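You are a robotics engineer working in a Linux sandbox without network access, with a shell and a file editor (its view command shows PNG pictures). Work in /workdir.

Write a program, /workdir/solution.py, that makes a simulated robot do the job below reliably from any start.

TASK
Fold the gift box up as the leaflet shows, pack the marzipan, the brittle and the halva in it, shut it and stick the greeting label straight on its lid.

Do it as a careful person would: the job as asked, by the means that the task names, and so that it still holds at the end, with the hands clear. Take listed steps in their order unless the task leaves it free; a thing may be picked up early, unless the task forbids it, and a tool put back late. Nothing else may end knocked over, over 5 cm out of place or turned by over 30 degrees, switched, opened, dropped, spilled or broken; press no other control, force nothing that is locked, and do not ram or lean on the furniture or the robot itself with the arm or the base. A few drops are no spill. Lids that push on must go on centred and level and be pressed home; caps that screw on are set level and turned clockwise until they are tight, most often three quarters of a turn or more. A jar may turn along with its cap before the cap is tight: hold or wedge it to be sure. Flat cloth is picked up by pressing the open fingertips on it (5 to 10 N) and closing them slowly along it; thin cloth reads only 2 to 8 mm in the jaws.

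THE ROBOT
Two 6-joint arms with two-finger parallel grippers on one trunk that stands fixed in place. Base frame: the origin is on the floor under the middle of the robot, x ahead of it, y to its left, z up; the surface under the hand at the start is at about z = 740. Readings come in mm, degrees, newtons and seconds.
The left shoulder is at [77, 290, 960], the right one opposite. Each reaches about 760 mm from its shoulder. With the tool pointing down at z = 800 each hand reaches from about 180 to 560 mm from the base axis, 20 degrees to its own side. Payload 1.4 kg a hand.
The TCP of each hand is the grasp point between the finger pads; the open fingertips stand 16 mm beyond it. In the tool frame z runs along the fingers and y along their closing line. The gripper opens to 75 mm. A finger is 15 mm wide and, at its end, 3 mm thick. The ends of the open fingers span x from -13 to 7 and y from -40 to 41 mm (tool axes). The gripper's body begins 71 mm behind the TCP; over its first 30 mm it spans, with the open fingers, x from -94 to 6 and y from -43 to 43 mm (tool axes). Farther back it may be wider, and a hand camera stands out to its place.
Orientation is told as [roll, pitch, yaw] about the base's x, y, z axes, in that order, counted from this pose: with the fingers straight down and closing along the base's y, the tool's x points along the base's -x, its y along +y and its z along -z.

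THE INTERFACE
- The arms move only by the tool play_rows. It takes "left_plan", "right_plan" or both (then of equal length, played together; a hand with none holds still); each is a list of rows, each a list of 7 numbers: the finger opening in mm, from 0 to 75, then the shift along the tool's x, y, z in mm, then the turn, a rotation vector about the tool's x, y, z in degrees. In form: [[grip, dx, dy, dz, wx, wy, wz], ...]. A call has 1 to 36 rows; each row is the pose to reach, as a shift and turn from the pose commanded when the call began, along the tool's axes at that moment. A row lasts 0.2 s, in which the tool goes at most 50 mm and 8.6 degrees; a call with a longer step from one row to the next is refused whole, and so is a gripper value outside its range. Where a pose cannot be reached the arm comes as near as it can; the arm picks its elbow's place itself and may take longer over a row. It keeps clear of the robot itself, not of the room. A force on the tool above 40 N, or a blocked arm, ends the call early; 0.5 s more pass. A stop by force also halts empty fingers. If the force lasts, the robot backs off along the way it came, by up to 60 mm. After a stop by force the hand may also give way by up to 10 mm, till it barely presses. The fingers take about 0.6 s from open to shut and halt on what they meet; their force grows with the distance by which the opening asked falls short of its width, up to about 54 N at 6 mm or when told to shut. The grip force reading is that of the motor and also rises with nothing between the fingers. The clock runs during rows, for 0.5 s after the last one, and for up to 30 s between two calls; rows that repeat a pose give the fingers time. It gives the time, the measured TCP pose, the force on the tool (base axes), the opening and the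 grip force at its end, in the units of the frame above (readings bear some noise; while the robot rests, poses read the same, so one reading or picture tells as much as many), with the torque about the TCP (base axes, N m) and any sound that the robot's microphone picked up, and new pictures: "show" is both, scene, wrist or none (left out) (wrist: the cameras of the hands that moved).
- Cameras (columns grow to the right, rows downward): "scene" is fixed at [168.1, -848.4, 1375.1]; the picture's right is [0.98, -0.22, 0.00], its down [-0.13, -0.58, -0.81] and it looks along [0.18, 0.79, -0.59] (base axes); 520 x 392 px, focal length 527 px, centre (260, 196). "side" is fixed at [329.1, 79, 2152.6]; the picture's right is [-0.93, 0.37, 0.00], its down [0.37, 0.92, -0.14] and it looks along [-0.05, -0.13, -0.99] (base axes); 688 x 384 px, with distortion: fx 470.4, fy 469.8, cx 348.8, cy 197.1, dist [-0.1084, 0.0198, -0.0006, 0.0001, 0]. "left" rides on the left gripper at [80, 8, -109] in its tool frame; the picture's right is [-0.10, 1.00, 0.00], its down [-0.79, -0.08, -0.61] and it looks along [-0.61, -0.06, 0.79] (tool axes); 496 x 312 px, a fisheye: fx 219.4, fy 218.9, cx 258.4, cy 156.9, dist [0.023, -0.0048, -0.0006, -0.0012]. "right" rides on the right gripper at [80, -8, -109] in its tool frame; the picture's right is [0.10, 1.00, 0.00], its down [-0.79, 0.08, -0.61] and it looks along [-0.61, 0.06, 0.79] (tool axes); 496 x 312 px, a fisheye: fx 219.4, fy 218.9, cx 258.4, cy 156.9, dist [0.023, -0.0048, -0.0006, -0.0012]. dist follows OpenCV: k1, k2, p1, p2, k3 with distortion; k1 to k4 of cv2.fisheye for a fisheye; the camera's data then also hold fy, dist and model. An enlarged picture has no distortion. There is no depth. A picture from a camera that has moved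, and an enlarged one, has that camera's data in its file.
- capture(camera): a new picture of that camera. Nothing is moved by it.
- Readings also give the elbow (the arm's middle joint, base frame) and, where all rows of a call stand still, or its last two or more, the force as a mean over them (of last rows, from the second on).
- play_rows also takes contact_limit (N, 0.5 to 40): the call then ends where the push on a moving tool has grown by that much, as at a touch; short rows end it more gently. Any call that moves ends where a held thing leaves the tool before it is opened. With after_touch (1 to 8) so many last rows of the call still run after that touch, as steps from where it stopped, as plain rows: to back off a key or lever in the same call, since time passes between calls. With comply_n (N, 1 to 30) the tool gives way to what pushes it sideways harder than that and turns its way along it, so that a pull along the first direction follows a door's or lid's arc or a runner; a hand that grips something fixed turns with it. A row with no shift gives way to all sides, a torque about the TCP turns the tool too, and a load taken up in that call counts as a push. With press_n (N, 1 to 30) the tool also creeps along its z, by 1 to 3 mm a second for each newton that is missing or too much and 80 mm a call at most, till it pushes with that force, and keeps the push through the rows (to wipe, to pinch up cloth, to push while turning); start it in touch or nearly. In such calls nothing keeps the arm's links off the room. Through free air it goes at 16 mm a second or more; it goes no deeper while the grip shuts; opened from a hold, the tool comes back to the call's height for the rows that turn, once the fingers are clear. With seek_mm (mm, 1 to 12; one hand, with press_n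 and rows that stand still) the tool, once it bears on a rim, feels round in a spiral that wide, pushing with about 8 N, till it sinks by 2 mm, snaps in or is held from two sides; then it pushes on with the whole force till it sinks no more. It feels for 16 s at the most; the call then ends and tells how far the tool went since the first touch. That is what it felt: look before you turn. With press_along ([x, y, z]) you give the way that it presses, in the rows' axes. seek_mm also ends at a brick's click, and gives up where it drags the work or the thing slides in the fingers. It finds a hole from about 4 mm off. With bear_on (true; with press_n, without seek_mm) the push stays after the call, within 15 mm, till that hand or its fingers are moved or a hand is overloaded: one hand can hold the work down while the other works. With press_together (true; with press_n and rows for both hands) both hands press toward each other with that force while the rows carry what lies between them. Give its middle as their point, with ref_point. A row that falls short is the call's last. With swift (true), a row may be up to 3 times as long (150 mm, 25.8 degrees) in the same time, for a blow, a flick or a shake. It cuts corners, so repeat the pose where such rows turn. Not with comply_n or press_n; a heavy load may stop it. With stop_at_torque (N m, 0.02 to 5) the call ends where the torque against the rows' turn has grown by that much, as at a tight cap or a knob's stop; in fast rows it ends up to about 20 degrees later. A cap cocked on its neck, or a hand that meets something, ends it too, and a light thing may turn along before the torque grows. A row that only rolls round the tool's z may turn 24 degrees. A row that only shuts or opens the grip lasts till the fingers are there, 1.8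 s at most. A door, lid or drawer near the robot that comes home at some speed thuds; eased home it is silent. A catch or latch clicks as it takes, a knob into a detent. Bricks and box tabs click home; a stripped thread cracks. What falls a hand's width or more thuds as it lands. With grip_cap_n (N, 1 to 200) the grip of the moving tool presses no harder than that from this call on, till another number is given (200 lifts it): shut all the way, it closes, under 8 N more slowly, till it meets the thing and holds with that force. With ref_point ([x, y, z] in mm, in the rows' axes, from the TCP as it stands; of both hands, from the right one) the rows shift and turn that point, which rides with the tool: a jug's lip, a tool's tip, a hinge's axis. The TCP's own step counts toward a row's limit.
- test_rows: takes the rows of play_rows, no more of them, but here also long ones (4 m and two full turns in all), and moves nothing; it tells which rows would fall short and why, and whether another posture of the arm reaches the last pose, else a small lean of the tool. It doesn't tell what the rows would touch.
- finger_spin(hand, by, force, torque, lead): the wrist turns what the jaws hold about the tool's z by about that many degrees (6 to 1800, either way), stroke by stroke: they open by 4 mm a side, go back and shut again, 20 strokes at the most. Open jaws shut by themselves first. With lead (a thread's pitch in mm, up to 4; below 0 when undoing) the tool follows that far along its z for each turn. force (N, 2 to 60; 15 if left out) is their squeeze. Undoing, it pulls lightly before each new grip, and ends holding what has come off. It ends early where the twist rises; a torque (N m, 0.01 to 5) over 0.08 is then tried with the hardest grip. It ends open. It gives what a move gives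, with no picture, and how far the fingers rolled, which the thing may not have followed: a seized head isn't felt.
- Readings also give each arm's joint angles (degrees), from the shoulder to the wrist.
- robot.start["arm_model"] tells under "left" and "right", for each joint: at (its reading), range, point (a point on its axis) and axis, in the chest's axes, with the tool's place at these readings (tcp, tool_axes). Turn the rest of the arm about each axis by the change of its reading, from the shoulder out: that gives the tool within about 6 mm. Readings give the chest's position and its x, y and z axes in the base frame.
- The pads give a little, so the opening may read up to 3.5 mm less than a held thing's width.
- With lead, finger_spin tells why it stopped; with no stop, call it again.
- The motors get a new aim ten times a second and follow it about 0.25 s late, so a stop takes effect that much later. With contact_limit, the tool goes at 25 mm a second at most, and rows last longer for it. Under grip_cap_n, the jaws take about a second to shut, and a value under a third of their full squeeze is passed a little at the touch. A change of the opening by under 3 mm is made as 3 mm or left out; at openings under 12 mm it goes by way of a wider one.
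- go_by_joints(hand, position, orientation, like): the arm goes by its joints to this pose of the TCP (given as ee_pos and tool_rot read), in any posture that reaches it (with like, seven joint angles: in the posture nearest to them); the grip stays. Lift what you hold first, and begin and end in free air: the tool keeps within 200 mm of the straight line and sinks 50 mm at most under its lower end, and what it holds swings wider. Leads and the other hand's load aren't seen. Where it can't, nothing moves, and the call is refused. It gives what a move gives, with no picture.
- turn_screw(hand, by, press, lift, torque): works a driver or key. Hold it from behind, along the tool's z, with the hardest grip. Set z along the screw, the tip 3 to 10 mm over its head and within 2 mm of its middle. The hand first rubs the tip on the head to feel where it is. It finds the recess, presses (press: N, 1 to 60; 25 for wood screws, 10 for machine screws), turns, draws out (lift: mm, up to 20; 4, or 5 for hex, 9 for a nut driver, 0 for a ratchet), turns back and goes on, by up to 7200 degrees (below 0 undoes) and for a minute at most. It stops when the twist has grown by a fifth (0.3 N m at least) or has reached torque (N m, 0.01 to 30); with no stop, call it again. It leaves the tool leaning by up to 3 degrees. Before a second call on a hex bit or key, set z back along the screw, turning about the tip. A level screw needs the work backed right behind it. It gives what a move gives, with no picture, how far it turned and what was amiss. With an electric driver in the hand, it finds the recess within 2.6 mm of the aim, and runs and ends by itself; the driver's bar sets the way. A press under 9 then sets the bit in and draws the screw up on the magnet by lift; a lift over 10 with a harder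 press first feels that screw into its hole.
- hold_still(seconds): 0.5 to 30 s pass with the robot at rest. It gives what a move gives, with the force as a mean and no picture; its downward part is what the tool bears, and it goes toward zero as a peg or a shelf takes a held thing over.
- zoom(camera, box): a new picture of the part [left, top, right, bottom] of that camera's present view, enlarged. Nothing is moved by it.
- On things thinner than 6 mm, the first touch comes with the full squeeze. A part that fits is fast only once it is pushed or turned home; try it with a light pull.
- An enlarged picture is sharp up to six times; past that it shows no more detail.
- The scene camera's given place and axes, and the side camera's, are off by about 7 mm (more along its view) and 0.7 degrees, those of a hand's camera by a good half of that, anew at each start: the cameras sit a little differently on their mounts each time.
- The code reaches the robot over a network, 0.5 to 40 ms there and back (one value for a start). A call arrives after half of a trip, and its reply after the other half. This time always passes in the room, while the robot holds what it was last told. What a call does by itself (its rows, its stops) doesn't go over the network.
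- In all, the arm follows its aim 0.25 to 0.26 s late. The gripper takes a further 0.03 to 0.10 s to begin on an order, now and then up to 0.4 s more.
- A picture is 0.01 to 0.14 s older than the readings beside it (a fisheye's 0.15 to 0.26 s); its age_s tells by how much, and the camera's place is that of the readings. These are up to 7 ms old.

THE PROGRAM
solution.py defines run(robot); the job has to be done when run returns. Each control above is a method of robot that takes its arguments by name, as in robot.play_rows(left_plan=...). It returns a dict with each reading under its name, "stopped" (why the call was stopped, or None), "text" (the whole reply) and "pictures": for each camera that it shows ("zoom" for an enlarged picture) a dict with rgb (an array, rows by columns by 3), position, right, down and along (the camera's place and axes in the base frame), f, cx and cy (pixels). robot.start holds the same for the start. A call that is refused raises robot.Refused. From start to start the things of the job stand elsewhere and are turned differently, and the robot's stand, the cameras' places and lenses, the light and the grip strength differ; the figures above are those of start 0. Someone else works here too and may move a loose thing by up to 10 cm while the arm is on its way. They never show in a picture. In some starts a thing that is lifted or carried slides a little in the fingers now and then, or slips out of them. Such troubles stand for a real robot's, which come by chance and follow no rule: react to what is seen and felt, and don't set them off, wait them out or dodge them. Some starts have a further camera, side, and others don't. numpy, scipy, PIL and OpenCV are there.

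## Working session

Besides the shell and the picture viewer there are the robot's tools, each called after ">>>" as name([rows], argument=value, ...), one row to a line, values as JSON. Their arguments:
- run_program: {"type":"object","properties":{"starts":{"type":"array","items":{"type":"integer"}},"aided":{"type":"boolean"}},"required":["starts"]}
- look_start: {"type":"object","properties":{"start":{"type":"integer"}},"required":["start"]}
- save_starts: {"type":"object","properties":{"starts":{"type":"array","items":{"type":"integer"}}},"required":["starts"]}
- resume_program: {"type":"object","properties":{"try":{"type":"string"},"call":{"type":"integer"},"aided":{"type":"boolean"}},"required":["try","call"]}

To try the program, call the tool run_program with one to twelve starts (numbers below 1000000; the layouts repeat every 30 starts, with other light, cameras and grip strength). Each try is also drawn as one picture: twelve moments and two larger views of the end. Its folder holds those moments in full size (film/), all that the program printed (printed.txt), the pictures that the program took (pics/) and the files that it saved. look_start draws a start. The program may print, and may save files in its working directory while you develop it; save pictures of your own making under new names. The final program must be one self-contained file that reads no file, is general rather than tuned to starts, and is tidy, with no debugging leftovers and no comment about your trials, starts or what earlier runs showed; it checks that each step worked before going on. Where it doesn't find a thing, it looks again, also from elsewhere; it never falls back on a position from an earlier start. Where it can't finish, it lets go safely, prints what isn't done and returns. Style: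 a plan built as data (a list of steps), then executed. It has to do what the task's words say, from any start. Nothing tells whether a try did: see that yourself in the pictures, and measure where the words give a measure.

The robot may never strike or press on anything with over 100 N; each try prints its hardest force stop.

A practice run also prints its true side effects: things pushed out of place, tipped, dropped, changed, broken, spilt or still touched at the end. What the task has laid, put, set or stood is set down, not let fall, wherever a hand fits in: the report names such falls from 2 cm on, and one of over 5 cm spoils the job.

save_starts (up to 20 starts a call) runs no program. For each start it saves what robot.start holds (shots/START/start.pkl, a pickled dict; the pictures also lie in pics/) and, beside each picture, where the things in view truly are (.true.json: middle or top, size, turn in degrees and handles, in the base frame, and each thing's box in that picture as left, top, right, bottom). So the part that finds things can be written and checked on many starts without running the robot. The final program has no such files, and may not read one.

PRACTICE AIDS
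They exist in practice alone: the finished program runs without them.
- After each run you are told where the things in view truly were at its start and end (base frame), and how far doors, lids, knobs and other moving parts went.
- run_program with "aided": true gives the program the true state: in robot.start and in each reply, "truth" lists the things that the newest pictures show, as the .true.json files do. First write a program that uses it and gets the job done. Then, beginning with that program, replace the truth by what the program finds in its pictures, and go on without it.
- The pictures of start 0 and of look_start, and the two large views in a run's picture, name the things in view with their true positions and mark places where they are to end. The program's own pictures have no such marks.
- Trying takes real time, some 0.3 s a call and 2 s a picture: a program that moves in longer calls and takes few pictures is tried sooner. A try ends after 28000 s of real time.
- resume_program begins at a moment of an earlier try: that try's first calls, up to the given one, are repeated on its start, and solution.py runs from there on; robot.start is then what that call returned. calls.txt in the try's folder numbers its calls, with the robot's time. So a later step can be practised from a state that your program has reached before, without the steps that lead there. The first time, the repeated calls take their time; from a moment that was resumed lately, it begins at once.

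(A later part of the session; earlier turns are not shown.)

```bash
cd /workdir && cat dev/core.py dev/mot.py
```

```text
S=dict(left=1,right=-1); LR=dict(left='L',right='R'); OTHER=dict(left='right',right='left')
OPEN=75; TABLE=740.; CARD_Z=741.5
CREASE=.0138
class Trouble(Exception):
    """A step did not go as planned."""
def sincos(a): return np.sin(np.radians(a)),np.cos(np.radians(a))
def axes(z,x):
    z=np.array(z,float)/np.linalg.norm(z); x=np.array(x,float); x=x-z*(x@z); x/=np.linalg.norm(x)
    return np.stack([x,np.cross(z,x),z],1)
def hand(h,lean,pitch=0,yaw=0):
    """Tool axes: leaning outward, pitched (below 0 the fingers point ahead), and turned so that the camera goes outward."""
    return Rx(-S[h]*lean)@Ry(pitch)@Rz(-S[h]*yaw)@R0
def up(T,z): return planar(0,0,0,z)@T
def back_off(T,d): return T@planar(0,0,0,-d)
def yaw_of(T): return np.degrees(np.arctan2(T[1,0],T[0,0]))
def finger_points(gap):
    z=np.linspace(15,-50,27); edge=np.interp(-z,[-15,-6,15,30,40,43],[-4,-14,-35,-55,-75,-94]); thick=np.interp(-z,[-15,0,12,30,50],[3,5.3,7.6,15,24])
    P=np.vstack([np.c_[edge,0*z+3,z],np.c_[0*z+6,thick,z]])+[0,gap/2,0]
    return np.vstack([P,P*[1,-1,1]])
def touch(F,panel,R,spot,side=-1,gap=0):
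    """The tool's pose with its tip at a spot of a panel and the fingers just touching the outer (-1) or inner (1) face."""
    T=at([*spot,0],F[:3,:3].T@R); P=tf(T,finger_points(gap))
    T[2,3]+=side*(HALF_T-(P[outside(panel,P)<.5,2]*side).min())
    return F@T
class Core:
    def __init__(s,robot):
        s.robot=robot; s.bot=Bot(robot); s.arm=s.bot.arm; s.B=planar(350,-30,0,CARD_Z); s.ang={n:0. for n in NAMES}
        s.frame={}; s.packed={}; s.calibrated=False; s.label=None; s.sweets={}; s.locked=set(); s.labelled=False; s.holding=set(); s.error=(8,3.5)
    def move(s,**k): return s.bot.move(**k)
    def view(s,camera):
        p=s.robot.capture(camera=camera)['pictures'][camera]; hands=[(a.pose(),a.gap,h==camera) for h,a in s.arm.items()]
        if camera not in H: return View(p,camT(p),hands,None,(8,.8))
        a=s.arm[camera]; return View(p,a.camera(p),hands,tf(a.pose(),TIP),s.error)
    def look(s,*hs,scan={},moved=None,must=True):
        """Finds the box afresh with these hands' cameras; scan: hinges that have been worked, with the range they may be in."""
        views=[s.view(h) for h in hs]; moved=moved or ((3,3,1) if s.holding else (10,10,3))
        spread={n:2. for n in NAMES if s.ang[n]>5}; spread.update({n:12. for n in scan})
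        def fit(B,reaches):
            f=Fit(views,B,s.ang).refine(spread,moved,reaches)
            for n,(low,high) in scan.items(): f.scan(n,low,high)
            return f.refine({**spread,**{n:5. for n in scan}},(3,3,1),(6,4,2.5)) if scan else f
        f=fit(s.B,(14,8,5,3,2.5))
        if f.share<.8 and must:
            f=max([f]+[fit(B,(20,12,8,5,3,2.5)) for B in search(views,s.B,s.ang,24 if s.holding else 120,10 if s.holding else 35,3)],key=Fit.score)
        s.seen(hs,f)
        if not f.sound():
            if must: raise Trouble('the box is not to be made out')
            return f
        s.frame={h:E@inv(s.B)@f.B for h,E in s.frame.items()}|{h:E@f.B for h,E in zip(hs,f.shifts)}; s.B,s.ang=f.B,f.ang
        return f
    def seen(s,hs,f): pass
    def shift_box(s,place): s.frame={h:E@inv(s.B)@place for h,E in s.frame.items()}; s.B=place
    def home_pose(s,h,spot=(-25,160,185)):
        """Where a hand waits beside the box and looks at it, not too close to its own shoulder."""
        T=s.B@at(np.multiply(spot,[1,S[h],1]),hand(h,15,0,75))
        T[0,3]=max(T[0,3],77+np.sqrt(max(0,255**2-(S[h]*T[1,3]-290)**2)))
        return T
    def home(s,*hs):
        s.move(mm=35,deg=7,hold=2,**{h:(s.home_pose(h),None if h in s.bot.carrying else OPEN) for h in hs})
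        for h in hs:
            if s.arm[h].lost: s.bot.resync(h)
    def park(s,h): s.move(mm=35,deg=7,**{h:s.home_pose(h,(-25,235,190))})
    def survey(s,**scan):
        free=[h for h in H if h not in s.holding]; s.home(*free)
        return s.look(*free,scan=scan)
    def aim(s,grip=0,**poses):
        """Goes to these poses (box frame, the last near the work) and measures there how the box lies for each hand."""
        s.move(mm=35,deg=7,hold=2,**{h:[(s.frame[h]@T,grip) for T in Ts] for h,Ts in poses.items()})
        s.look(*poses,must=False)
    def hold(s,h,spot,R,force=11,gap=0):
        """Pins the card to the table with the fingertips."""
        T=at(spot,R)
        if h in s.holding: s.holding.remove(h); s.move(mm=25,**{h:[s.arm[h].goal,up(s.arm[h].goal,30)]})
        else: s.move(mm=35,deg=7,**{h:(s.frame[h]@up(T,110),gap)})
        s.aim(gap,**{h:[up(T,30)]}); T=s.frame[h]@T
        s.move(mm=8,hold=2,**{h:[(up(T,10),gap),(T,gap),(T,gap,[0,0,-6])]}); e=s.bot.err(h)[2]; T=up(T,e)
        s.move(mm=8,**{h:[(up(T,2),gap,[0,0,-6]),(T,gap,[0,0,-force])]}); s.holding.add(h); print('   hold',round(e,1),round(s.bot.err(h)[2],1),ints(s.bot.r[h+'_wrist_force']))
    def let_go(s,h):
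        if h in s.holding:
            T=s.arm[h].goal; s.holding.remove(h); gap=s.arm[h].grip or 30*(s.arm[h].gap>1)
            s.move(mm=25,kw=dict(grip_cap_n=200),**{h:[T,(T,gap),(T,gap),back_off(T,15),up(back_off(T,70),50)]})
    def stroke(s,h,panel,keys,spot,side=-1,push=1.,gap=0):
        """Waypoints (box frame) that swing a panel through keys of (angle, lean, pitch, yaw), with the force its crease takes."""
        keys=np.c_[keys,np.broadcast_to(spot,(len(keys),2))]; p=PANELS[panel]; way=[]; width=np.ptp(p['poly']@p['axis'][:2])
        for t in np.linspace(0,len(keys)-1,int(np.abs(np.diff(keys[:,0])).sum()/9)+2):
            a,*turn,x,y=[np.interp(t,range(len(keys)),k) for k in keys.T]; F=frames({**s.ang,panel:a})[panel]
            radius=np.linalg.norm(np.cross([x,y,0]-p['piv'],p['axis'])); bend=max(0,min(a-s.ang[panel],max(.45*a,15))) if side<0 else -15
            way.append((touch(F,panel,hand(h,*turn),(x,y),side,gap),gap,F[:3,2]*push*CREASE*width*bend/radius))
        return way[:1]*2+way
    def follow(s,ways,**k):
        return s.move(**{'mm':10,**k},**{h:[(s.frame[h]@w[0],w[1],s.frame[h][:3,:3]@(w[2] if len(w)>2 else np.zeros(3))) for w in way] for h,way in ways.items()})
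    def insist(s,h,T,gap,force,most=28):
        """Pushes ever harder along a waypoint's force. Returns whether the fingertips have got there."""
        along=force/np.linalg.norm(force)
        for push in np.arange(np.linalg.norm(force)+3,most,3):
            s.follow({h:[(T,gap,along*push)]},hold=3); print('   insist',round(push),ints(s.bot.err(h)),ints(s.bot.r[h+'_wrist_force']))
            if s.frame[h][:3,:3]@along@s.bot.err(h)>-2: return True
        return False
    def expect(s,ok,otherwise):
        if not ok: raise Trouble(otherwise)
    def gripping(s,what,*hs): s.expect(min(s.arm[h].gap for h in hs)>.8,what+' is not in the jaws')
    def wait(s,seconds): s.bot.take(s.robot.hold_still(seconds=seconds))
    # ---- finding the blank and calibrating the arms on it
    def find_blank(s):
        views=[s.view(c) for c in s.robot.start['pictures']]
        fits=[Fit(views,B,s.ang).refine({},(15,15,5),(24,16,10,6,4,2.5)) for B in search(views,planar(350,-30,0,CARD_Z),s.ang,220,45,2)]
        f=max(fits,key=Fit.score)
        if not f.sound(): raise Trouble('the blank is not to be made out')
        s.B=f.B; s.frame={h:s.B for h in H}; s.least_x=s.B[0,3]-65-.9*abs(yaw_of(s.B))
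    def calibrate(s):
        """Looks at the flat blank from several postures and fits each arm's joint offsets and camera mount."""
        x,y=np.clip(s.B[0,3]+50,340,420),s.B[1,3]*.7; shots={h:[] for h in H}
        s.move(mm=35,deg=7,**{h:T_(a.pose()[:3,:3],np.r_[a.pose()[:2,3],max(a.pose()[2,3],950)]) for h,a in s.arm.items()})
        for dx,dy,z,*turn in ((-20,150,930,10,0,0),(20,120,870,0,-25,-20),(-30,170,860,48,5,0),(30,180,875,30,-25,25),(-40,150,885,20,-5,85),(10,165,845,20,0,10)):
            s.move(mm=35,deg=7,hold=3,**{h:(T_(hand(h,*turn),[x+dx,y+S[h]*dy,z]),OPEN) for h in H})
            for h,a in s.arm.items():
                v=s.view(h); f=Fit([v],s.B,s.ang).refine({},(.01,.01,.01),(26,18,12,8,5,3,2.5))
                if f.sound(): shots[h].append((a.q.copy(),a.bend(a.q,a.lag())-a.off,inv(a.K.fk(a.q))@camT(v.p),inv(f.shifts[0]@s.B)@v.C,np.abs(a.qc-a.q),v.p))
        if min(map(len,shots.values()))<4: raise Trouble('too few views of the blank')
        mounts={h:fit_mount([t[5] for t in shots[h]],shots[h][0][2],OPEN) for h in H}
        def misses(x):
            out=[]
            for h,own in zip(H,x[3:].reshape(2,12)):
                out.append(np.linalg.cholesky(mounts[h][1]).T@(own[6:]-mounts[h][0]))
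                for q,bend,X,C,_,_ in shots[h]:
                    model=s.arm[h].K.fk(q+bend+own[:6]); true=s.B@planar(*x[:3])@C@inv(X@delta(own[6:]))
                    out.append(np.r_[tf(true,TIP)-tf(model,TIP),logR(true[:3,:3]@model[:3,:3].T)*4])
            return np.ravel(out)*2
        own=np.r_[1/np.array([1,1.2,1.2,2,1.5,2]),np.zeros(6)]
        x,r,_=robust_fit(misses,np.r_[np.zeros(9),mounts['left'][0],np.zeros(6),mounts['right'][0]],2,3,np.r_[1/6,1/6,1,own,own])
        if np.percentile(np.abs(r),90)>14: raise Trouble('the views of the blank disagree')
        for h,own in zip(H,x[3:].reshape(2,12)):
            a=s.arm[h]; a.off,a.mount=own[:6],own[6:]; a.goal=a.pose(); a.dead=(DEAD+np.median([t[4] for t in shots[h]],0))/2
        s.B=s.B@planar(*x[:3]); s.frame={h:s.B for h in H}; s.error=(4,1.2); s.calibrated=True
H=('left','right')
DEAD=np.array([.34,1.2,.93,.74,.72,.62])
LASH=np.array([.18,.08,.05,.08,.08,.16])
STIFF=np.radians([75,70,70,10,10,10.])
FLEX=np.array([0,.02,.01,.6,.38,.3])
TIP=np.array([1.,0,16]); PALM=np.array([6.,0,-66])
def grav(K,q):
    T,p,a=K.chain(q)
    tau=np.zeros(6)
    for c,m,l in (((p[1]+p[2])/2,1.5,2),((p[2]+p[3])/2,1.,3),(p[4],.8,5),(tf(T,[-40,0,-110]),1.,6)):
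        tau[:l]+=np.sum(a[:l]*np.cross((c-p[:l])/1000,[0,0,-9.8*m]),1)
    return tau
# The hand as balls (tool frame: middle and radius), for keeping it clear of the robot's crossbeam and shoulders.
BALLS=np.array([(x,side*y,z,r) for x,y,z,r in ((88,6,-122,30),(-6,45,-52,37),(-78,34,-59,46),(2,39,3,25),(-47,0,-189,54)) for side in (1,-1)])
def body_room(T):
    x,y,z=tf(T,BALLS[:,:3]).T; y=np.abs(y)
    def beyond(*d): return np.linalg.norm(np.maximum(d,0),axis=0)+np.minimum(np.max(d,0),0)
    return (np.minimum(beyond(x-149,np.abs(z-827)-24,y-418),beyond(np.hypot(x-36,y-290)-57,z-990))-BALLS[:,3]).min()
def shun_body(T,room=6):
    """The pose tilted about the fingertips, by 20 degrees at most, till it is clear of the robot."""
    for _ in range(20):
        if body_room(T)>room: break
        slope=np.array([body_room(at(tf(T,TIP),rv(e)@T[:3,:3]))-body_room(T) for e in np.eye(3)])
        T=at(tf(T,TIP),rv(slope/(np.linalg.norm(slope)+1e-6))@T[:3,:3])
    return T
class Arm:
    bearing=TIP
    def __init__(s,h,r,model):
        s.h=h; s.K=Kin(model); s.off=np.zeros(6); s.mount=np.zeros(6); s.dead=DEAD.copy()
        s.q=joints(r,h); s.read(r); s.qc=s.q.copy(); s.cmd=s.K.fk(s.q); s.grip=min(75,r[h+'_finger_gap']); s.load=np.zeros(6); s.goal=s.pose(); s.F=np.zeros(3); s.lost=False
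    def read(s,r):
        s.q=s.K.ik(pose(r,s.h),joints(r,s.h))[0]; s.gap=r[s.h+'_finger_gap']
    def lag(s): return np.clip((s.qc-s.load-s.q)/(.7*s.dead),-1,1)
    def bend(s,q,lag): return s.off+FLEX*grav(s.K,q)-LASH*lag
    def pose(s): return s.K.fk(s.q+s.bend(s.q,s.lag()))
    def camera(s,p): return s.pose()@inv(s.K.fk(s.q))@camT(p)@delta(s.mount)
    def rows(s,way):
        warned=0; out=[]; q=s.q.copy(); lag=s.lag()
        for T,g,F in way:
            qt,err=s.K.ik(T,q+s.off,spare=3.5)
            if err>3 and not warned: warned=1; print('unreachable',s.h,T[:3,3],R2rpy(T[:3,:3]),qt,err)
            if err>12: raise Trouble('the %s hand cannot reach its work'%s.h)
            qn=qt-s.bend(qt,0)
            lag=np.clip(lag+(qn+LASH*lag-q)/.15,-1,1)
            q=qn+LASH*lag
            _,p,a=s.K.chain(q)
            load=np.sum(a*np.cross((tf(T,s.bearing)-p)/1000,F),1)/STIFF
            qc=np.clip(q+lag*s.dead+load,s.K.rng[:,0]+.3,s.K.rng[:,1]-.3)
            out.append((shun_body(s.K.fk(qc)),g,qc,load))
        return out
def apart(A,B):
    """The distance and the angle between two poses."""
    return np.array([np.linalg.norm(A[:3,3]-B[:3,3]),np.linalg.norm(logR(A[:3,:3].T@B[:3,:3]))])
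def as_row(start,T,grip):
    D=inv(start)@T
    return [float(x) for x in (np.clip(grip,0,75),*D[:3,3],*logR(D[:3,:3]))]
SHORTFALL=' hand out of reach, approached as far as the arm can'
class Bot:
    """Moves the arms along ways of (pose, opening, force), and keeps track of what they were last told."""
    def __init__(s,robot):
        s.robot=robot; s.r=robot.start; s.heard=[]; s.carrying={}
        s.arm={h:Arm(h,s.r,s.r['arm_model'][h]) for h in H}
    def take(s,r):
        s.r=r; s.heard+=re.findall(r'\w+',str(r.get('heard','')))
        for a in s.arm.values(): a.read(r)
        return r
    def resync(s,h):
        """After a stop the commanded pose is known only roughly. This sets it anew; the hand must be in free air."""
        a=s.arm[h]; pose={'position':a.cmd[:3,3].tolist(),'orientation':R2rpy(a.cmd[:3,:3]).tolist()}
        s.take(s.robot.go_by_joints(hand=h,like=s.r[h+'_joint angles'],**pose)); a.lost=False
    def play(s,ways,patience=5,**kw):
        n=max(len(v) for v in ways.values()); ways={h:v+[v[-1]]*(n-len(v)) for h,v in ways.items()}
        rows={h:s.arm[h].rows(v) for h,v in ways.items()}; fine={h:[(s.arm[h].cmd,)] for h in ways}; source=[0]
        for i in range(n):
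            m=int(np.ceil(max(1e-3,*(max(apart(fine[h][-1][0],rows[h][i][0])/[49,8.4]) for h in ways)))); source+=[i]*m
            for h in ways: fine[h]+=[(interp(fine[h][-1][0],rows[h][i][0],(k+1)/m),)+rows[h][i][1:] for k in range(m)]
        for k in range(1,len(source),36):
            r=s.take(s.robot.play_rows(**{h+'_plan':[as_row(s.arm[h].cmd,T,g) for T,g,_,_ in v[k:k+36]] for h,v in fine.items()},**kw))
            hitch=r['stopped'] or ' '.join(r.get(h+SHORTFALL,'') for h in ways).strip()
            ended=re.search(r'row (\d+)',hitch); row=min(len(source)-1,k+(int(ended[1])-1 if ended else 35))
            for h,v in fine.items():
                a=s.arm[h]; a.cmd,a.grip,a.qc,a.load=v[row]; a.goal=ways[h][source[row]][0]
                short=re.search(r'short by (\S+) mm and (\S+) deg',r.get(h+SHORTFALL,''))
                if short:
                    part=np.array(short.groups(),float)@[1,3]/(apart(a.cmd,v[row-1][0])@[1,3]+.1)
                    a.cmd=interp(a.cmd,v[row-1][0],min(1,part)); a.lost=True
            if not hitch: continue
            print('   HITCH',hitch[:90],*[ints(s.arm[h].goal[:3,3]) for h in ways],*[f'F{ints(r[h+"_wrist_force"])}' for h in H])
            if r['stopped']:
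                kept={h:[(a.goal,a.grip,a.F)] for h,a in s.arm.items()}
                s.halted()
                if patience and ('left the tool' in hitch and not s.carrying or not any(h+' hand' in hitch for h in ways)):
                    return s.play({**kept,**{h:v[source[row]:] for h,v in ways.items()}},patience-1,**kw)
            elif patience:
                rest=[i for i in range(source[row],n) if any(apart(v[i][0],v[source[row]][0])@[1,3]>4 or v[i][1]!=s.arm[h].grip for h,v in ways.items())]
                return s.play({h:v[rest[0]:] for h,v in ways.items()},patience-1,**kw) if rest else r
            for a in s.arm.values(): a.goal=a.pose(); a.F=np.zeros(3); a.lost=True
            raise Trouble(hitch)
        return s.r
    def move(s,mm=20,deg=5,hold=0,kw={},**tg):
        """each target: pose or (pose, grip[, force])"""
        legs={}
        for h,Ts in tg.items():
            if not isinstance(Ts,list): Ts=[Ts]
            a=s.arm[h]; A=a.goal; g0=a.grip; F0=a.F; v=[]
            for T in Ts:
                T=T if isinstance(T,tuple) else (T,)
                B=T[0]; g1=T[1] if len(T)>1 and T[1] is not None else g0; F1=np.array(T[2],float) if len(T)>2 else np.zeros(3)
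                n=int(max(1,np.ceil(np.linalg.norm(A[:3,3]-B[:3,3])/mm),np.ceil(np.linalg.norm(logR(A[:3,:3].T@B[:3,:3]))/deg),np.ceil(np.linalg.norm(F1-F0)/3)))
                v+=[(interp(A,B,t),g0+(g1-g0)*t,F0+(F1-F0)*t) for t in np.arange(1,n+1)/n]
                A,g0,F0=B,g1,F1
            legs[h]=v+[v[-1]]*hold; a.F=F0
        return s.play(legs,**kw)
    def halted(s):
        for a in s.arm.values(): a.qc=a.q.copy(); a.cmd=a.K.fk(a.q); a.load=np.zeros(6)
    def err(s,h):
        a=s.arm[h]; return tf(a.pose(),TIP)-tf(a.goal,TIP)
def at(p,R,pt=TIP): return T_(R,np.asarray(p,float)-R@np.asarray(pt,float))
```

```bash
cd /workdir && cat dev/sh2.py dev/lib.py dev/drv.py; ls runs/174_start3/
```

```text
exec(open('/workdir/dev/lib.py').read())
import os
def getrun(a): return sorted(glob.glob('/workdir/runs/*'),key=os.path.getmtime)[-1] if a=='-' else glob.glob(f'/workdir/runs/{a}*')[0]
def views_of(e): return [View(p,C,[(*e['hands'][h],h==c) for h in H],pv[:3,3],er[[0,3]]) for c,(p,C,pv,er) in zip(e['hs'],e['views'])]
if __name__=='__main__':
    log,peeks=pickle.load(open(getrun(sys.argv[1])+'/log.pkl','rb')); ims=[]; W=int(os.environ.get('W',400))
    for a in sys.argv[2:]:
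        if a[0]=='p':
            for i in (eval(f'[{a[1:]}]') if a[1:] else range(len(peeks))): ims.append((f'p{i} {peeks[i][0]}',(255*(peeks[i][1]/255.)**.7).astype(np.uint8)))
        else:
            for i in eval(f'[{a}]'):
                e=log[i]
                for v,E in zip(views_of(e),e['shifts']): ims.append((f"{i} {e['step']}",draw_edges(v,E@e['B'],e['ang'],max(1,W/496))))
    out=[]
    for n,a in ims:
        a=cv2.resize(a,(W,int(a.shape[0]*W/a.shape[1])),interpolation=cv2.INTER_AREA); cv2.putText(a,n,(3,14),0,.5,(255,255,0),1,cv2.LINE_AA); out.append(a)
    save('a.png',tile(out,min(len(out),int(os.environ.get('N',4)))))
import sys,glob
for f in ('base','boxm','vis','kin','mot','trk','bars'): exec(open(f'/workdir/dev/{f}.py').read())
exec(open('/workdir/dev/ortho.py').read().split('from base import *')[1])
def shot(i):
    d=pickle.load(open(f'/workdir/shots/{i}/start.pkl','rb')); T={}
    for f in glob.glob(f'/workdir/shots/{i}/pics/*.true.json'):
        for t in json.load(open(f))['things']: T[t['name']]=t
    return d,T
def boxT(T):
    b=T['gift box']; return T_(Rz(b['yaw']+90),np.array(b['centre'])+[0,0,.4])
def save(fn,a): cv2.imwrite('/workdir/v/'+fn,np.ascontiguousarray(a[:,:,::-1]))
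def tile(ims,n):
    h=max(i.shape[0] for i in ims); w=max(i.shape[1] for i in ims)
    ims=[np.pad(i,((0,h-i.shape[0]),(0,w-i.shape[1]),(0,0))) for i in ims]
    while len(ims)%n: ims.append(0*ims[0])
    return np.vstack([np.hstack(ims[k:k+n]) for k in range(0,len(ims),n)])
def lastrun():
    import os
    return sorted(glob.glob('/workdir/runs/*'))[-1]
def loadrec(run):
    f=open((glob.glob(f'/workdir/runs/{run}*')[0] if run!='-' else lastrun())+'/rec.pkl','rb'); o=[]
    while True:
        try: o.append(pickle.load(f))
        except EOFError: return o
class Replay:
    class Refused(Exception): pass
    def __init__(s,run): s.rec=loadrec(run); s.start=s.rec[0][2]; s.i=0
    def __getattr__(s,n):
        def f(**k):
            s.i+=1; assert s.rec[s.i][0]==n,(s.i,n,s.rec[s.i][0]); return s.rec[s.i][2]
        return f

def draw_edges(v,B,ang,z=1.):
    img=cv2.resize((255*(v.p['rgb']/255.)**.7).astype(np.uint8),None,fx=z,fy=z); L,k,u,n,card=v.edges(stack(B,ang),ang)
    for q,c in zip(u*z-.5,card): cv2.circle(img,(int(q[0]*4),int(q[1]*4)),2,(255,255,0) if c else (255,0,255),-1,cv2.LINE_AA,2)
    return img
_print=print; _log=[]
def print(*a,**k):
    if LOUD: _print(*a,**k)
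    with open('log.txt','a') as f: _print(*a,**k,file=f)
LOUD=0
def ints(v): return ','.join(f'{x:.0f}' for x in v)
SHORT={'front wall':'front','back wall':'back','lid':'lid','tuck flap':'tuck'}
for s_,n_ in (('left','L'),('right','R')):
    SHORT.update({s_+' outer wall':'outer'+n_,s_+' wall top':'top'+n_,s_+' inner wall':'inner'+n_,s_+' front ear':'earF'+n_,s_+' back ear':'earB'+n_,s_+' lid wing':'wing'+n_})
class Rec:
    def __init__(s,robot,n):
        s._r=robot; s.start=robot.start; s.Refused=robot.Refused; s.n=n; s.things={}; s.fresh={}; s.eat(robot.start)
    def eat(s,r):
        for t in r.get('truth',[]):
            s.things[t['name']]=t
            if 'now' in t and t['name'][9:] in SHORT: s.fresh[SHORT[t['name'][9:]]]=t['now']
    def __getattr__(s,n):
        def f(**k):
            if n=='play_rows': s.fresh={}
            r=getattr(s._r,n)(**k); s.n+=1; s.eat(r)
            if 'heard' in r: print('   HEARD',s.n,r['heard'])
            return r
        return f
class Dev(Job):
    def check_things(s):
        T=s.robot.things
        for n,P in {**s.sweets,'greeting label':s.label}.items():
            if n in T: print('   ',n[:4],ints([*(P[:2,3]-T[n]['centre'][:2]),(yaw_of(P)-T[n]['yaw']+45)%90-45]),end='')
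        print()
    def rel(s,name,turn=0):
        t=s.robot.things.get(name)
        if not t: return ''
        D=inv(s.true_B())@planar(*t['centre'][:2],t['yaw']+turn,t['centre'][2]); return ints([*D[:3,3],yaw_of(D),t['tilt']])
    def check_pinch(s):
        T,share,shown=fit_block(s.view('right'),'label',s.label,(12,12,5,.01,.01,10)); print('   pinch',f'{share:.2f} {shown:.2f}',ints(tf(inv(T)@s.arm['right'].pose(),TIP)),s.arm['right'].q.round())
    def label_truth(s): return s.rel('greeting label',90)
    def lies(s,name): s.view('left'); print('   lies',s.rel(name),round(s.packed[name]))
    def view(s,camera):
        v=super().view(camera); s.views.append((s.step,camera,v.p,v.C,{h:(a.pose(),a.gap) for h,a in s.arm.items()},dict(s.robot.things))); return v
    def true_B(s):
        t=s.robot.things.get('gift box')
        if not t: return s.B
        lid=s.robot.things.get('gift box lid')
        if s.ang['lid']>84 and lid and lid['now']>84: return planar(*lid['centre'][:2],np.degrees(np.arctan2(lid['axis'][0],-lid['axis'][1])),CARD_Z)@planar(-LID_MIDDLE,0,0)
        return planar(*t['centre'][:2],t['yaw']+90,CARD_Z)
    def seen(s,hs,f):
        r=s.robot; D=inv(s.true_B())@f.B if r.things else np.eye(4); bad=[f'{n}={f.ang[n]:.0f}({a:.0f})' for n,a in r.fresh.items() if abs(a-f.ang[n])>(25 if n[:3] in ('top','inn') else 7)]
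        if bad or not f.sound() or f.share<.66 or np.linalg.norm(D[:2,3])>20 or VERBOSE:
            print(f'  look#{len(s.log)}',''.join(h[0] for h in hs),f.count,f'{f.share:.2f} d{ints([*D[:2,3],yaw_of(D)])}',*bad,*[ints(e[:3]) for e in f.errors if VERBOSE])
        s.log.append(dict(step=s.step,views=[(v.p,v.C,v.pivot,v.error) for v in f.views],hs=hs,hands={h:(a.pose(),a.gap) for h,a in s.arm.items()},B0=s.B,ang0=dict(s.ang),B=f.B,ang=dict(f.ang),shifts=f.shifts,true=dict(r.fresh),trueB=s.true_B() if r.things else None))
    def peek(s,name='',cam='scene',size=210,at=(10,0,60)):
        p=s.cams.get(cam) or s.robot.capture(camera=cam)['pictures'][cam]; s.cams[cam]=p
        if cam in H: p=s.robot.capture(camera=cam)['pictures'][cam]; s.cams.pop(cam)
        m=tf(s.B,at) if cam not in H else tf(pose(s.bot.r,cam),TIP); u=project(p,m); w=size*p['f']/np.linalg.norm(m-p['position']); hh,ww=p['rgb'].shape[:2]
        r=s.robot.zoom(camera=cam,box=[int(v) for v in (max(0,u[0]-w),max(0,u[1]-w*.7),min(ww,u[0]+w),min(hh,u[1]+w*.7))])
        s.peeks.append((f'{s.step} {name}',r['pictures']['zoom']['rgb']))
    def state(s,names=None): return ' '.join(f'{n}={a:.0f}' for n,a in s.ang.items() if abs(a)>9 and n not in s.robot.fresh and names is None).upper()+' '+ ' '.join(f'{n}={a:.{0 if names is None else 1}f}' for n,a in sorted(s.robot.fresh.items()) if (abs(a)>4 if names is None else n in names))
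    def follow(s,ways,**k):
        n=max(map(len,ways.values()))
        if not TRACE or n<=TRACE[0] or not s.step.startswith(TSTEP): return super().follow(ways,**k)
        for i in range(0,n,TRACE[0]):
            r=super().follow({h:w[i:i+TRACE[0]] or w[-1:] for h,w in ways.items()},**k); [s.robot.capture(camera=c) for c in list(s.cams)+list(ways)]
            print('   ',i,ints([*s.true_B()[:2,3],yaw_of(s.true_B()),s.robot.things['gift box']['tilt']]),s.state(TRACE[1:]).split('  ')[-1],*[f'{ints(tf(inv(s.frame[h])@s.arm[h].pose(),TIP))} e{ints(s.frame[h][:3,:3].T@s.bot.err(h))}' for h in ways],*[f'F{ints(s.bot.r[h+"_wrist_force"])}' for h in H],*[f'dq{(s.arm[h].qc-s.arm[h].q).round(1)}' for h in ways if DQ])
            if TPEEK: s.peek(str(i),**TPEEK)
        return r
    def wait(s,seconds):
        super().wait(seconds)
        if PEEK and seconds>=PEEK: s.peek('wait',**WPEEK); [s.robot.capture(camera=c) for c in WCAM]; [s.robot.capture(camera=c) for c in s.cams]; print('   held',ints([*s.true_B()[:2,3],yaw_of(s.true_B())]) if s.robot.things else '',s.state(WATCH),*[f'e{ints(s.bot.err(h))}' for h in H])
    def attempt(s,stage,steps):
        s.stage=stage.name; s.index=len(stage.steps)-len(steps); super().attempt(stage,steps)
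    def perform(s,name,*args):
        s.count+=1; s.index+=1; s.step=f'{s.count}{name}'
        if name=='recover':
            s.troubles.append(f'{s.last}@{s.robot.n}'); s.index=99; s.peek('trouble'); [s.view(h) for h in H]
            if len(s.troubles)>MAXT: raise Finished
        s.last=s.step; super().perform(name,*args); t=s.robot.things.get('gift box')
        print(s.count,name,*[a for a in args if isinstance(a,str)],'@',s.robot.n,ints([*t['centre'][:2],t['yaw']+90,t['tilt']]) if t else '',s.state())
        d={k:v for k,v in s.__dict__.items() if k not in ('robot','bot','arm','log','peeks','views')}
        pickle.dump({**d,'n':s.robot.n,'things':s.robot.things,'carrying':s.bot.carrying,'heard':s.bot.heard,'arm':{h:a.__dict__|{'K':a.K.__dict__} for h,a in s.arm.items()}},open(f'state{s.count}.pkl','wb'))
        if ' '.join([name,*map(str,args)]).startswith(LAST): raise Finished
class Finished(Exception): pass
def drive(robot,resume=None):
    """resume: (run, number of the last step done)"""
    if resume:
        import glob
        def off(f):
            a=pickle.load(open(f,'rb'))['arm']; return sum(np.abs(a[h]['q']-joints(robot.start,h)).sum() for h in H)
        f=min((f for r in resume.split(',') for f in glob.glob(f'/workdir/runs/{r}*/state*.pkl')),key=lambda f:(round(off(f),1),-int(f.split('state')[-1][:-4])))
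        if off(f)>2: _print('NO STATE',f,off(f)); return
        d=pickle.load(open(f,'rb')); s=Dev.__new__(Dev); s.robot=Rec(robot,d.pop('n')); s.robot.things=d.pop('things')
        s.bot=Bot.__new__(Bot); s.bot.robot=s.robot; s.bot.r=robot.start; s.bot.heard=d.pop('heard'); s.bot.carrying=d.pop('carrying') or {}; s.arm=s.bot.arm={}
        for h,v in d.pop('arm').items():
            a=s.arm[h]=Arm.__new__(Arm); a.__dict__.update(v); a.K=Kin.__new__(Kin); a.K.__dict__.update(v['K'])
        s.__dict__.update(d); s.ang.update(FIX); s.__dict__.update(SET)
    else: s=Dev(Rec(robot,0)); s.cams={c:p for c,p in robot.start['pictures'].items() if c not in H}; s.count=-1
    open('log.txt','w').close(); s.log=[]; s.peeks=[]; s.views=[]; s.troubles=[]; trail=[]; play=s.bot.play; plan=build_plan()
    def logged(ways,*a,**k):
        trail.extend((s.step,h,s.B,w[0],w[1],dict(s.ang),s.frame[h],s.robot.n,[(ways[g][min(i,len(ways[g])-1)][:2] if g in ways else (a.goal,a.grip)) for g,a in s.arm.items() if g!=h][0]) for h,v in ways.items() for i,w in enumerate(v)); return play(ways,*a,**k)
    s.bot.play=logged
    try:
        if resume:
            stage=next(t for t in plan if t.name==s.stage); s.attempt(stage,stage.steps[s.index:])
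        s.work(plan); _print('DONE',s.robot.n,'label',s.label_truth(),*[s.rel(n) for n in SWEETS],s.troubles)
    except Finished: _print('END',s.step,s.robot.n,s.troubles)
    except (Trouble,robot.Refused) as e: print('GIVEUP',s.step,e); _print('GIVEUP',s.step,s.robot.n,e,s.troubles); s.peek('trouble'); [s.view(h) for h in H]
    finally: pickle.dump((s.log,s.peeks),open('log.pkl','wb')); pickle.dump(s.views,open('views.pkl','wb')); pickle.dump(trail,open('trail.pkl','wb'))
DQ=0; WATCH=None; WPEEK={}; WCAM=(); VERBOSE=0; PEEK=3; FIX={}; SET={}; TRACE=None; TPEEK=None; TSTEP=""; MAXT=3
def trace_moves(cams=('scene',),**pk):
    def move(s,**k):
        r=s.bot.move(**k); [s.robot.capture(camera=c) for c in cams]; B=s.true_B()
        print('   mv',s.robot.n,ints([*B[:2,3],yaw_of(B)]),s.label_truth(),*[f'{h[0]}:{ints(tf(inv(s.frame[h])@s.arm[h].pose(),TIP))} e{ints(s.bot.err(h))}' for h in H if h in k],*[f'F{ints(s.bot.r[h+"_wrist_force"])}' for h in H],s.state(WATCH or ()).split('  ')[-1])
        if pk: s.peek(**pk)
        return r
    Dev.move=move
calls.txt
film
film.png
log.pkl
log.txt
pics
printed.txt
solution.py
state0.pkl
state1.pkl
state10.pkl
state11.pkl
state12.pkl
state13.pkl
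state14.pkl
state15.pkl
state16.pkl
state17.pkl
state18.pkl
state19.pkl
state2.pkl
state20.pkl
state21.pkl
state22.pkl
state23.pkl
state24.pkl
state25.pkl
state26.pkl
state27.pkl
state28.pkl
state29.pkl
state3.pkl
state30.pkl
state31.pkl
state32.pkl
state33.pkl
state34.pkl
state35.pkl
state36.pkl
state37.pkl
state38.pkl
state39.pkl
state4.pkl
state40.pkl
state41.pkl
state43.pkl
state44.pkl
state46.pkl
state48.pkl
state5.pkl
state50.pkl
state6.pkl
state7.pkl
state8.pkl
state9.pkl
trail.pkl
views.pkl
```

```bash
cd /workdir && cat dev/trk.py dev/boxm.py
```

```text
NAMES=list(PANELS)
HULL={n:cv2.convexHull(p['poly'].astype(np.float32),clockwise=False)[:,0].astype(float) for n,p in PANELS.items()}
def half_planes(poly):
    d=np.roll(poly,-1,0)-poly; n=np.c_[d[:,1],-d[:,0]]/np.linalg.norm(d,axis=1)[:,None]
    return n,(n*poly).sum(1)
SIDES={n:half_planes(p) for n,p in HULL.items()}
def outside(name,P):
    n,c=SIDES[name]; return (P[...,:2]@n.T-c).max(-1)
def rims(step=3.):
    rows=[]
    for k,(name,p) in enumerate(PANELS.items()):
        for a,b in zip(p['poly'],np.roll(p['poly'],-1,0)):
            L=np.linalg.norm(b-a)
            if L<6: continue
            d=(b-a)/L; n=np.array([d[1],-d[0]])
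            for t in np.linspace(2.5,L-2.5,max(1,int(L/step))):
                q=a+d*t
                if abs(q[1])>227 and 19<abs(q[0])<45: continue
                joint=[max(k,j) for j,o in enumerate(NAMES) if (PANELS[o]['parent']==name or p['parent']==o) and outside(o,q+n)<0]
                rows.append([*q,0,*n,0,k,joint[0] if joint else -1])
    rows=np.array(rows); return rows[:,:3],rows[:,3:6],rows[:,6].astype(int),rows[:,7].astype(int)
RIM,RIM_OUT,RIM_PANEL,RIM_HINGE=rims()
OUTLINES=[np.vstack([np.linspace([*a,0],[*b,0],int(np.linalg.norm(b-a)/25)+1,False) for a,b in zip(p['poly'],np.roll(p['poly'],-1,0))]) for p in PANELS.values()]
def stack(B,ang):
    F=frames(ang); return B@np.array([F[n] for n in NAMES])
def carry(F,P,k): return np.einsum('nij,nj->ni',F[k,:3,:3],P)+F[k,:3,3]
def first_hit(F,eye,P,own):
    """how far along each ray from the eye through P (1 at P) it first meets a panel other than its own"""
    best=np.full(len(P),np.inf)
    for k,name in enumerate(NAMES):
        o=(eye-F[k,:3,3])@F[k,:3,:3]; d=(P-eye)@F[k,:3,:3]
        t=(np.sign(o[2])*HALF_T-o[2])/np.where(np.abs(d[:,2])<1e-9,1e-9,d[:,2])
        best=np.where((t>0)&(t<best)&(own!=k)&(outside(name,o+t[:,None]*d)<0),t,best)
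    return best
def corners(a,b): return np.array(np.meshgrid(*zip(a,b))).reshape(3,-1).T.astype(float)
def hand_parts(gap):
    plate=np.array([(6,0,16),(-5,0,16),(6,3.5,16),(6,8,-12),(-35,0,-15),(6,24,-50),(-55,0,-30),(6,0,-66)])
    root=np.array([(6,0,-30),(-55,0,-30),(-94,0,-43),(-94,0,-66),(6,24,-66),(6,24,-50),(-94,8,-66)])
    fingers=[(part+[0,gap/2,0])*[1,s,1] for part in (plate,root) for s in (1,-1)]
    return fingers+[corners((-94,-43,-90),(6,43,-66)),corners((-76,-32,-260),(-12,32,-90)),corners((76,-20,-135),(104,20,-107))]
def hand_mask(p,C,hands):
    mask=np.zeros(p['rgb'].shape[:2],np.uint8)
    for T,gap,own in hands:
        for part in hand_parts(gap)[:5 if own else 7]:
            P=tf(T,np.vstack([part,(part[:,None]+part[None]).reshape(-1,3)/2])); d=P-C[:3,3]
            P=P[d@C[:3,2]>.1*np.linalg.norm(d,axis=1)]
            if len(P)>2:
                hull=cv2.convexHull(project(p,P,C).astype(np.int32)); cv2.fillConvexPoly(mask,hull,1); cv2.polylines(mask,[hull],True,1,7 if own else 17)
    return mask
class View:
    """A picture, prepared for finding the card in it. error: spread of the camera's place about pivot (mm, degrees)."""
    def __init__(s,p,C,hands=(),pivot=None,error=(4,1.2)):
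        s.p,s.C,s.eye=p,C,C[:3,3]
        s.pivot=T_(np.eye(3),s.eye if pivot is None else pivot); s.error=np.repeat(error,3).astype(float)
        a=s.smooth=cv2.GaussianBlur(p["rgb"].astype(np.float32),(0,0),.8)
        s.green=np.log((a[...,1]+6)/(a[...,0]+6)); s.diff=a[...,1]-a[...,0]; s.light=np.log(a[...,1]+10)
        rows,cols=np.indices(a.shape[:2])
        s.free=1.-hand_mask(p,C,hands).astype(np.float32)
        if p.get('model')=='fisheye': s.free[np.hypot(cols-p['cx'],rows-p['cy'])>236]=0
        s.evidence=cv2.resize(np.clip(s.green/.2,-1,1)*s.free,None,fx=.5,fy=.5,interpolation=cv2.INTER_AREA)
    def px(s,P): return project(s.p,P,s.C)
    def shift(s,x): return s.pivot@delta(x)@inv(s.pivot)
    def edges(s,F,ang):
        """The rim points that should show: place on the panel, panel, pixel, outward normal, and whether card lies beyond."""
        fold=np.array([ang.get(n,0.) for n in NAMES]+[0])[RIM_HINGE]
        use=(RIM_HINGE<0)|(fold>30)
        k,N,fold,cut=RIM_PANEL[use],RIM_OUT[use],fold[use],RIM_HINGE[use]<0
        side=np.sign(np.einsum('nj,nj->n',s.eye-F[k,:3,3],F[k,:3,2]))
        L=RIM[use]+side[:,None]*[0,0,HALF_T]-N*(np.where(side>0,1.1,-.5)*HALF_T*np.tan(np.radians(np.minimum(fold,140))/2))[:,None]
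        P=carry(F,L,k); u=s.px(P); far=np.linalg.norm(P-s.eye,axis=1)
        t=s.px(carry(F,L+np.cross([0,0,1],N),k))-u; n=np.c_[t[:,1],-t[:,0]]/(np.linalg.norm(t,axis=1)[:,None]+1e-9)
        scale=((s.px(carry(F,L+N,k))-u)*n).sum(1); n*=np.sign(scale)[:,None]; scale=np.abs(scale)
        band=((s.px(carry(F,L-side[:,None]*[0,0,2*HALF_T],k))-u)*n).sum(1)
        ok=(scale>.12)&((P-s.eye)@s.C[:3,2]>.2*far)&(sample(s.free,u[:,None])[:,0]>.99)&((1-first_hit(F,s.eye,P,k))*far<2.5)
        beyond=first_hit(F,s.eye,carry(F,L+N*(3/np.maximum(scale,.3))[:,None],k),k)
        card=np.isfinite(beyond)&~(cut&(band>1.2))
        ok&=~(card&cut&((beyond-1)*far<6))
        return L[ok],k[ok],u[ok],n[ok],card[ok]
    def response(s,u,n,card,reach):
        """How much each place along the normals looks like the card's edge."""
        t=np.arange(-reach-2,reach+2.1,.5); pts=u[:,None]+t[None,:,None]*n[:,None]
        g,l,free,d=(sample(m,pts) for m in (s.green,s.light,s.free,s.diff))
        colour=np.clip((g[:,:-8]-.08)/.1,0,1)*np.clip((g[:,:-8]-np.minimum(g[:,6:-2],g[:,8:])-.06)/.12,0,1)
        colour*=np.clip((d[:,2:-6]-d[:,6:-2])/np.maximum(d[:,:-8],3),0,None)
        shade=np.clip((np.minimum(g[:,:-8],g[:,8:])-.08)/.1,0,1)*np.abs(l[:,2:-6]-l[:,6:-2])*2.5
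        return t[4:-4],np.nan_to_num(np.where(card[:,None],np.maximum(colour,shade),colour)*free[:,:-8]*free[:,8:])
    def score(s,F,ang,reach=2):
        """Rim points that lie on an edge count for the model, the others against it."""
        L,k,u,n,card=s.edges(F,ang)
        if len(u)==0: return 0.
        t,r=s.response(u,n,card,reach)
        return float(((np.minimum(r/.4,1)*np.exp(-.5*(t/reach)**2)).max(1)-np.where(card,.2,.4)).sum())
    def cover(s,F):
        """How much green the model covers in the picture, less what else it covers."""
        mask=np.zeros(s.evidence.shape,np.uint8)
        for panel,outline in zip(F,OUTLINES): cv2.fillPoly(mask,[(s.px(tf(panel,outline))*4).astype(np.int32)],1,cv2.LINE_8,3)
        return float(s.evidence[mask>0].sum())
def planar(x,y,yaw,z=0.): return T_(Rz(yaw),[x,y,z])
def side_angles(outer,angle,fold):
    """The three hinges of a side flap, with its outer wall at an angle and the rest folded over by 0 to 90."""
    top=np.interp(fold,(0,65,90),(0,25,90))
    return {outer:angle,'top'+outer[-1]:top,'inner'+outer[-1]:2*fold-top}
class Fit:
    """The box's pose and hinge angles, and for each view the shift by which that camera sees it displaced."""
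    def __init__(s,views,B,ang):
        s.views,s.B,s.ang=views,B,dict(ang); s.shifts=[np.eye(4)]*len(views); s.errors=np.zeros((len(views),6))
        s.count=0; s.share=0.; s.sigma={}; s.seen={}
    def score(s): return sum(v.score(E@stack(s.B,s.ang),s.ang) for v,E in zip(s.views,s.shifts))
    def scan(s,name,low,high):
        """Tries a hinge over its range and keeps the angle that the pictures bear out best."""
        tries=[{name:a} for a in np.arange(low,high+1,3.)]
        if name.startswith('outer'): tries=[side_angles(name,a,fold) for a in np.arange(low,high+1,6.) for fold in (0,4,8,12,17,23,30,42,54,66,78,90)]
        def merit(tried):
            F=stack(s.B,s.ang|tried)
            if carry(F,RIM,RIM_PANEL)[:,2].min()<s.B[2,3]-15: return -1e6-abs(tried[name]-s.ang[name])
            return sum(v.score(E@F,s.ang|tried,3)+.1*v.cover(E@F) for v,E in zip(s.views,s.shifts))-.06*abs(tried[name]-s.ang[name])
        s.ang.update(max(tries,key=merit))
    def refine(s,spread,moved=(10,10,3),reaches=(14,8,5,3,2.5)):
        """Moves the model onto the edges in view. spread: how far off each hinge may be; moved: likewise the box."""
        free=list(spread); m=3+6*len(s.views); B,ang=s.B,s.ang
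        x=np.r_[np.zeros(3),s.errors.ravel(),np.zeros(len(free))]
        prior=1/np.concatenate([moved,*[v.error for v in s.views],[spread[n] for n in free]])
        def state(x): return B@planar(*x[:3]),{**ang,**{n:ang.get(n,0.)+d for n,d in zip(free,x[m:])}},[v.shift(e) for v,e in zip(s.views,x[3:m].reshape(-1,6))]
        for reach in reaches:
            s.B,s.ang,s.shifts=state(x); F=stack(s.B,s.ang); found=[]; tally=[]
            for v,E in zip(s.views,s.shifts):
                L,k,u,n,card=v.edges(E@F,s.ang); off=top=np.zeros(0)
                if len(u):
                    t,r=v.response(u,n,card,reach); off,top=peak(r*np.exp(-.5*(t/reach)**2),t)
                ok=top>.12; found.append((L[ok],k[ok],(u+off[:,None]*n)[ok],n[ok],np.where(card,.6,1)[ok]))
                tally.append(np.c_[k,card,ok&(np.abs(off)<1.3)])
            if sum(len(f[0]) for f in found)<20: return s
            def misses(x):
                B,ang,shifts=state(x); F=stack(B,ang)
                return np.concatenate([((v.px(carry(E@F,L,k))-goal)*n).sum(1)*w for v,E,(L,k,goal,n,w) in zip(s.views,shifts,found)])
            x,_,A=robust_fit(misses,x,max(.6,reach/4),2,prior*2)
        s.B,s.ang,s.shifts=state(x); s.errors=x[3:m].reshape(-1,6); k,card,good=np.vstack(tally).T
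        s.count=int(good.sum()); s.share=good[card==0].sum()/max(1,(card==0).sum())
        s.sigma=dict(zip(free,2*np.sqrt(np.diag(np.linalg.inv(A)))[m:])); s.seen={n:int(good[k==j].sum()) for j,n in enumerate(NAMES)}
        return s
    def sound(s): return s.count>60 and s.share>.62
def inner_points(step=22.):
    P,k=[],[]
    for j,name in enumerate(NAMES):
        low,high=HULL[name].min(0)+7,HULL[name].max(0)-7
        grid=np.array([(x,y,0) for x in np.linspace(low[0],high[0],int((high[0]-low[0])/step)+2) for y in np.linspace(low[1],high[1],int(max(0,high[1]-low[1])/step)+2)])
        grid=grid[outside(name,grid)<-5]; P.append(grid); k+=[j]*len(grid)
    return np.vstack(P),np.array(k)
INNER,INNER_PANEL=inner_points()
def search(views,B,ang,shift,turn,keep=4):
    """The poses within shift (mm) and turn (degrees) of B at which the model covers the most green, best first."""
    F=stack(np.eye(4),ang); cut=np.flatnonzero(RIM_HINGE<0)[::5]
    inner=carry(F,INNER,INNER_PANEL); ring=carry(F,RIM[cut]+16*RIM_OUT[cut],RIM_PANEL[cut])
    steps=np.arange(-shift,shift+1,12.); grid=np.array([(x,y,0) for x in steps for y in steps]); turns=np.arange(-turn,turn+1,5.)
    total=np.zeros((len(turns),len(grid)))
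    for v in views:
        clear=ring[np.isinf(first_hit(F,tf(inv(B),v.eye),ring,-1))]; P=np.vstack([inner,clear])
        weight=np.r_[np.ones(len(inner)),-.7*np.ones(len(clear))]; evidence=cv2.blur(np.clip(v.green/.2,-1,1)*v.free,(5,5))
        for j,a in enumerate(turns):
            W=tf(B@planar(0,0,a),P)+grid[:,None]; ahead=(W-v.eye)@v.C[:3,2]>10
            total[j]+=(np.nan_to_num(sample(evidence,v.px(W)))*ahead)@weight
    out=[]
    for _ in range(keep):
        j,i=np.unravel_index(np.argmax(total),total.shape); out.append(planar(*grid[i,:2],0)@B@planar(0,0,turns[j]))
        total[np.ix_(np.abs(turns-turns[j])<8,np.linalg.norm(grid-grid[i],axis=1)<20)]=-np.inf
    return out
# ---- the blank, flat, in the box frame: x to the lid, y to the left, z up from the card's middle plane
HALF_T=1.4
XW,XL,XT=61.6,124.6,244.3
YW,YTOP,YIN,YEDGE,YEAR,YWING=98.35,161.3,168.0,228.3,95.0,87.1
def mir(pts,sx=1,sy=1):
    p=np.array(pts,float)*[sx,sy]
    return p if sx*sy>0 else p[::-1]
def sym(pts):
    p=np.array(pts,float); return np.vstack([p,(p*[1,-1])[::-1]])
EAR=[(64.5,95),(121.7,95),(119.4,127),(105.8,151.8),(68.5,151.8),(64.5,148)]
WING=[(126.5,87.1),(237.2,87.1),(218.3,140.6),(178.3,140.6),(161.3,131.4),(146.3,119.7),(138.3,111.8),(132,103),(128,95)]
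PANELS={}
def add(name,parent,piv,axis,poly):
    poly=np.array(poly,float)
    if np.sum(poly[:,0]*np.roll(poly[:,1],-1)-poly[:,1]*np.roll(poly[:,0],-1))<0: poly=poly[::-1]
    PANELS[name]=dict(parent=parent,piv=np.r_[piv,0.],axis=np.r_[axis,0.],poly=poly)
add('base',None,(0,0),(1,0),sym([(-XW,YW),(XW,YW)]))
add('front','base',(-XW,0),(0,1),sym([(-XW,YEAR),(-124,YEAR),(-124,10),(-117,7),(-114,2)]))
add('back','base',(XW,0),(0,-1),sym([(XW,YEAR),(XL,YEAR)]))
add('lid','back',(XL,0),(0,-1),sym([(XL,YWING),(XT,YWING)]))
add('tuck','lid',(XT,0),(0,-1),sym([(XT,82.5),(283,82.3),(291.5,78.6),(297.2,71.4),(300.6,62)]))
for s,n in ((1,'L'),(-1,'R')):
    add('outer'+n,'base',(0,s*YW),(s,0),mir([(-62.5,YW),(62.5,YW),(62.5,YTOP),(-62.5,YTOP)],1,s))
    add('top'+n,'outer'+n,(0,s*YTOP),(s,0),mir([(-58,YTOP),(58,YTOP),(58,YIN),(-58,YIN)],1,s))
    add('inner'+n,'top'+n,(0,s*YIN),(s,0),mir([(-58,YIN),(58,YIN),(55.3,228.3),(-55.3,228.3)],1,s))
    add('earF'+n,'front',(0,s*YEAR),(s,0),mir(EAR,-1,s))
    add('earB'+n,'back',(0,s*YEAR),(s,0),mir(EAR,1,s))
    add('wing'+n,'lid',(0,s*YWING),(s,0),mir(WING,1,s))
def frames(ang):
    F={}
    for n,p in PANELS.items():
        if p['parent'] is None: F[n]=np.eye(4); continue
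        R=rv(p['axis']*ang.get(n,0.))
        F[n]=F[p['parent']]@T_(R,p['piv']-R@p['piv'])
    return F
def tf(T,P): return np.asarray(P,float)@T[:3,:3].T+T[:3,3]
def flat_outline(step=4.):
    pts,nrm=[],[]
    polys=[p['poly'].astype(np.float32) for p in PANELS.values()]
    for poly in polys:
        for a,b in zip(poly,np.roll(poly,-1,0)):
            L=np.linalg.norm(b-a)
            if L<6: continue
            d=(b-a)/L; n=np.array([d[1],-d[0]])
            for s in np.linspace(2.5,L-2.5,max(1,int(L/step))):
                q=a+d*s
                if abs(q[1])>227 and 19<abs(q[0])<45: continue
                if all(cv2.pointPolygonTest(o,tuple(float(v) for v in q+n*k),False)<0 for o in polys for k in (1,7)):
                    pts.append(q); nrm.append(n)
    z=np.zeros((len(pts),1))
    return np.hstack([pts,z]),np.hstack([nrm,z])
def sample(img,u):
    u=(u-.5).astype(np.float32)
    return cv2.remap(img,u[...,0],u[...,1],cv2.INTER_LINEAR,borderMode=cv2.BORDER_CONSTANT,borderValue=np.nan)
def delta(x): return T_(rv(x[3:6]),x[:3])
def draw_box(img,p,B,ang,C=None,scale=1,col=(255,0,255)):
    F=frames(ang)
    for n,q in PANELS.items():
        poly=q['poly']; pts=np.vstack([np.linspace(a,b,6) for a,b in zip(poly,np.roll(poly,-1,0))])
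        u=project(p,tf(B@F[n],np.c_[pts,np.full(len(pts),HALF_T)]),C)*scale-.5
        cv2.polylines(img,[(u*16).astype(np.int32)],True,col,1,cv2.LINE_AA,4)
    return img
```

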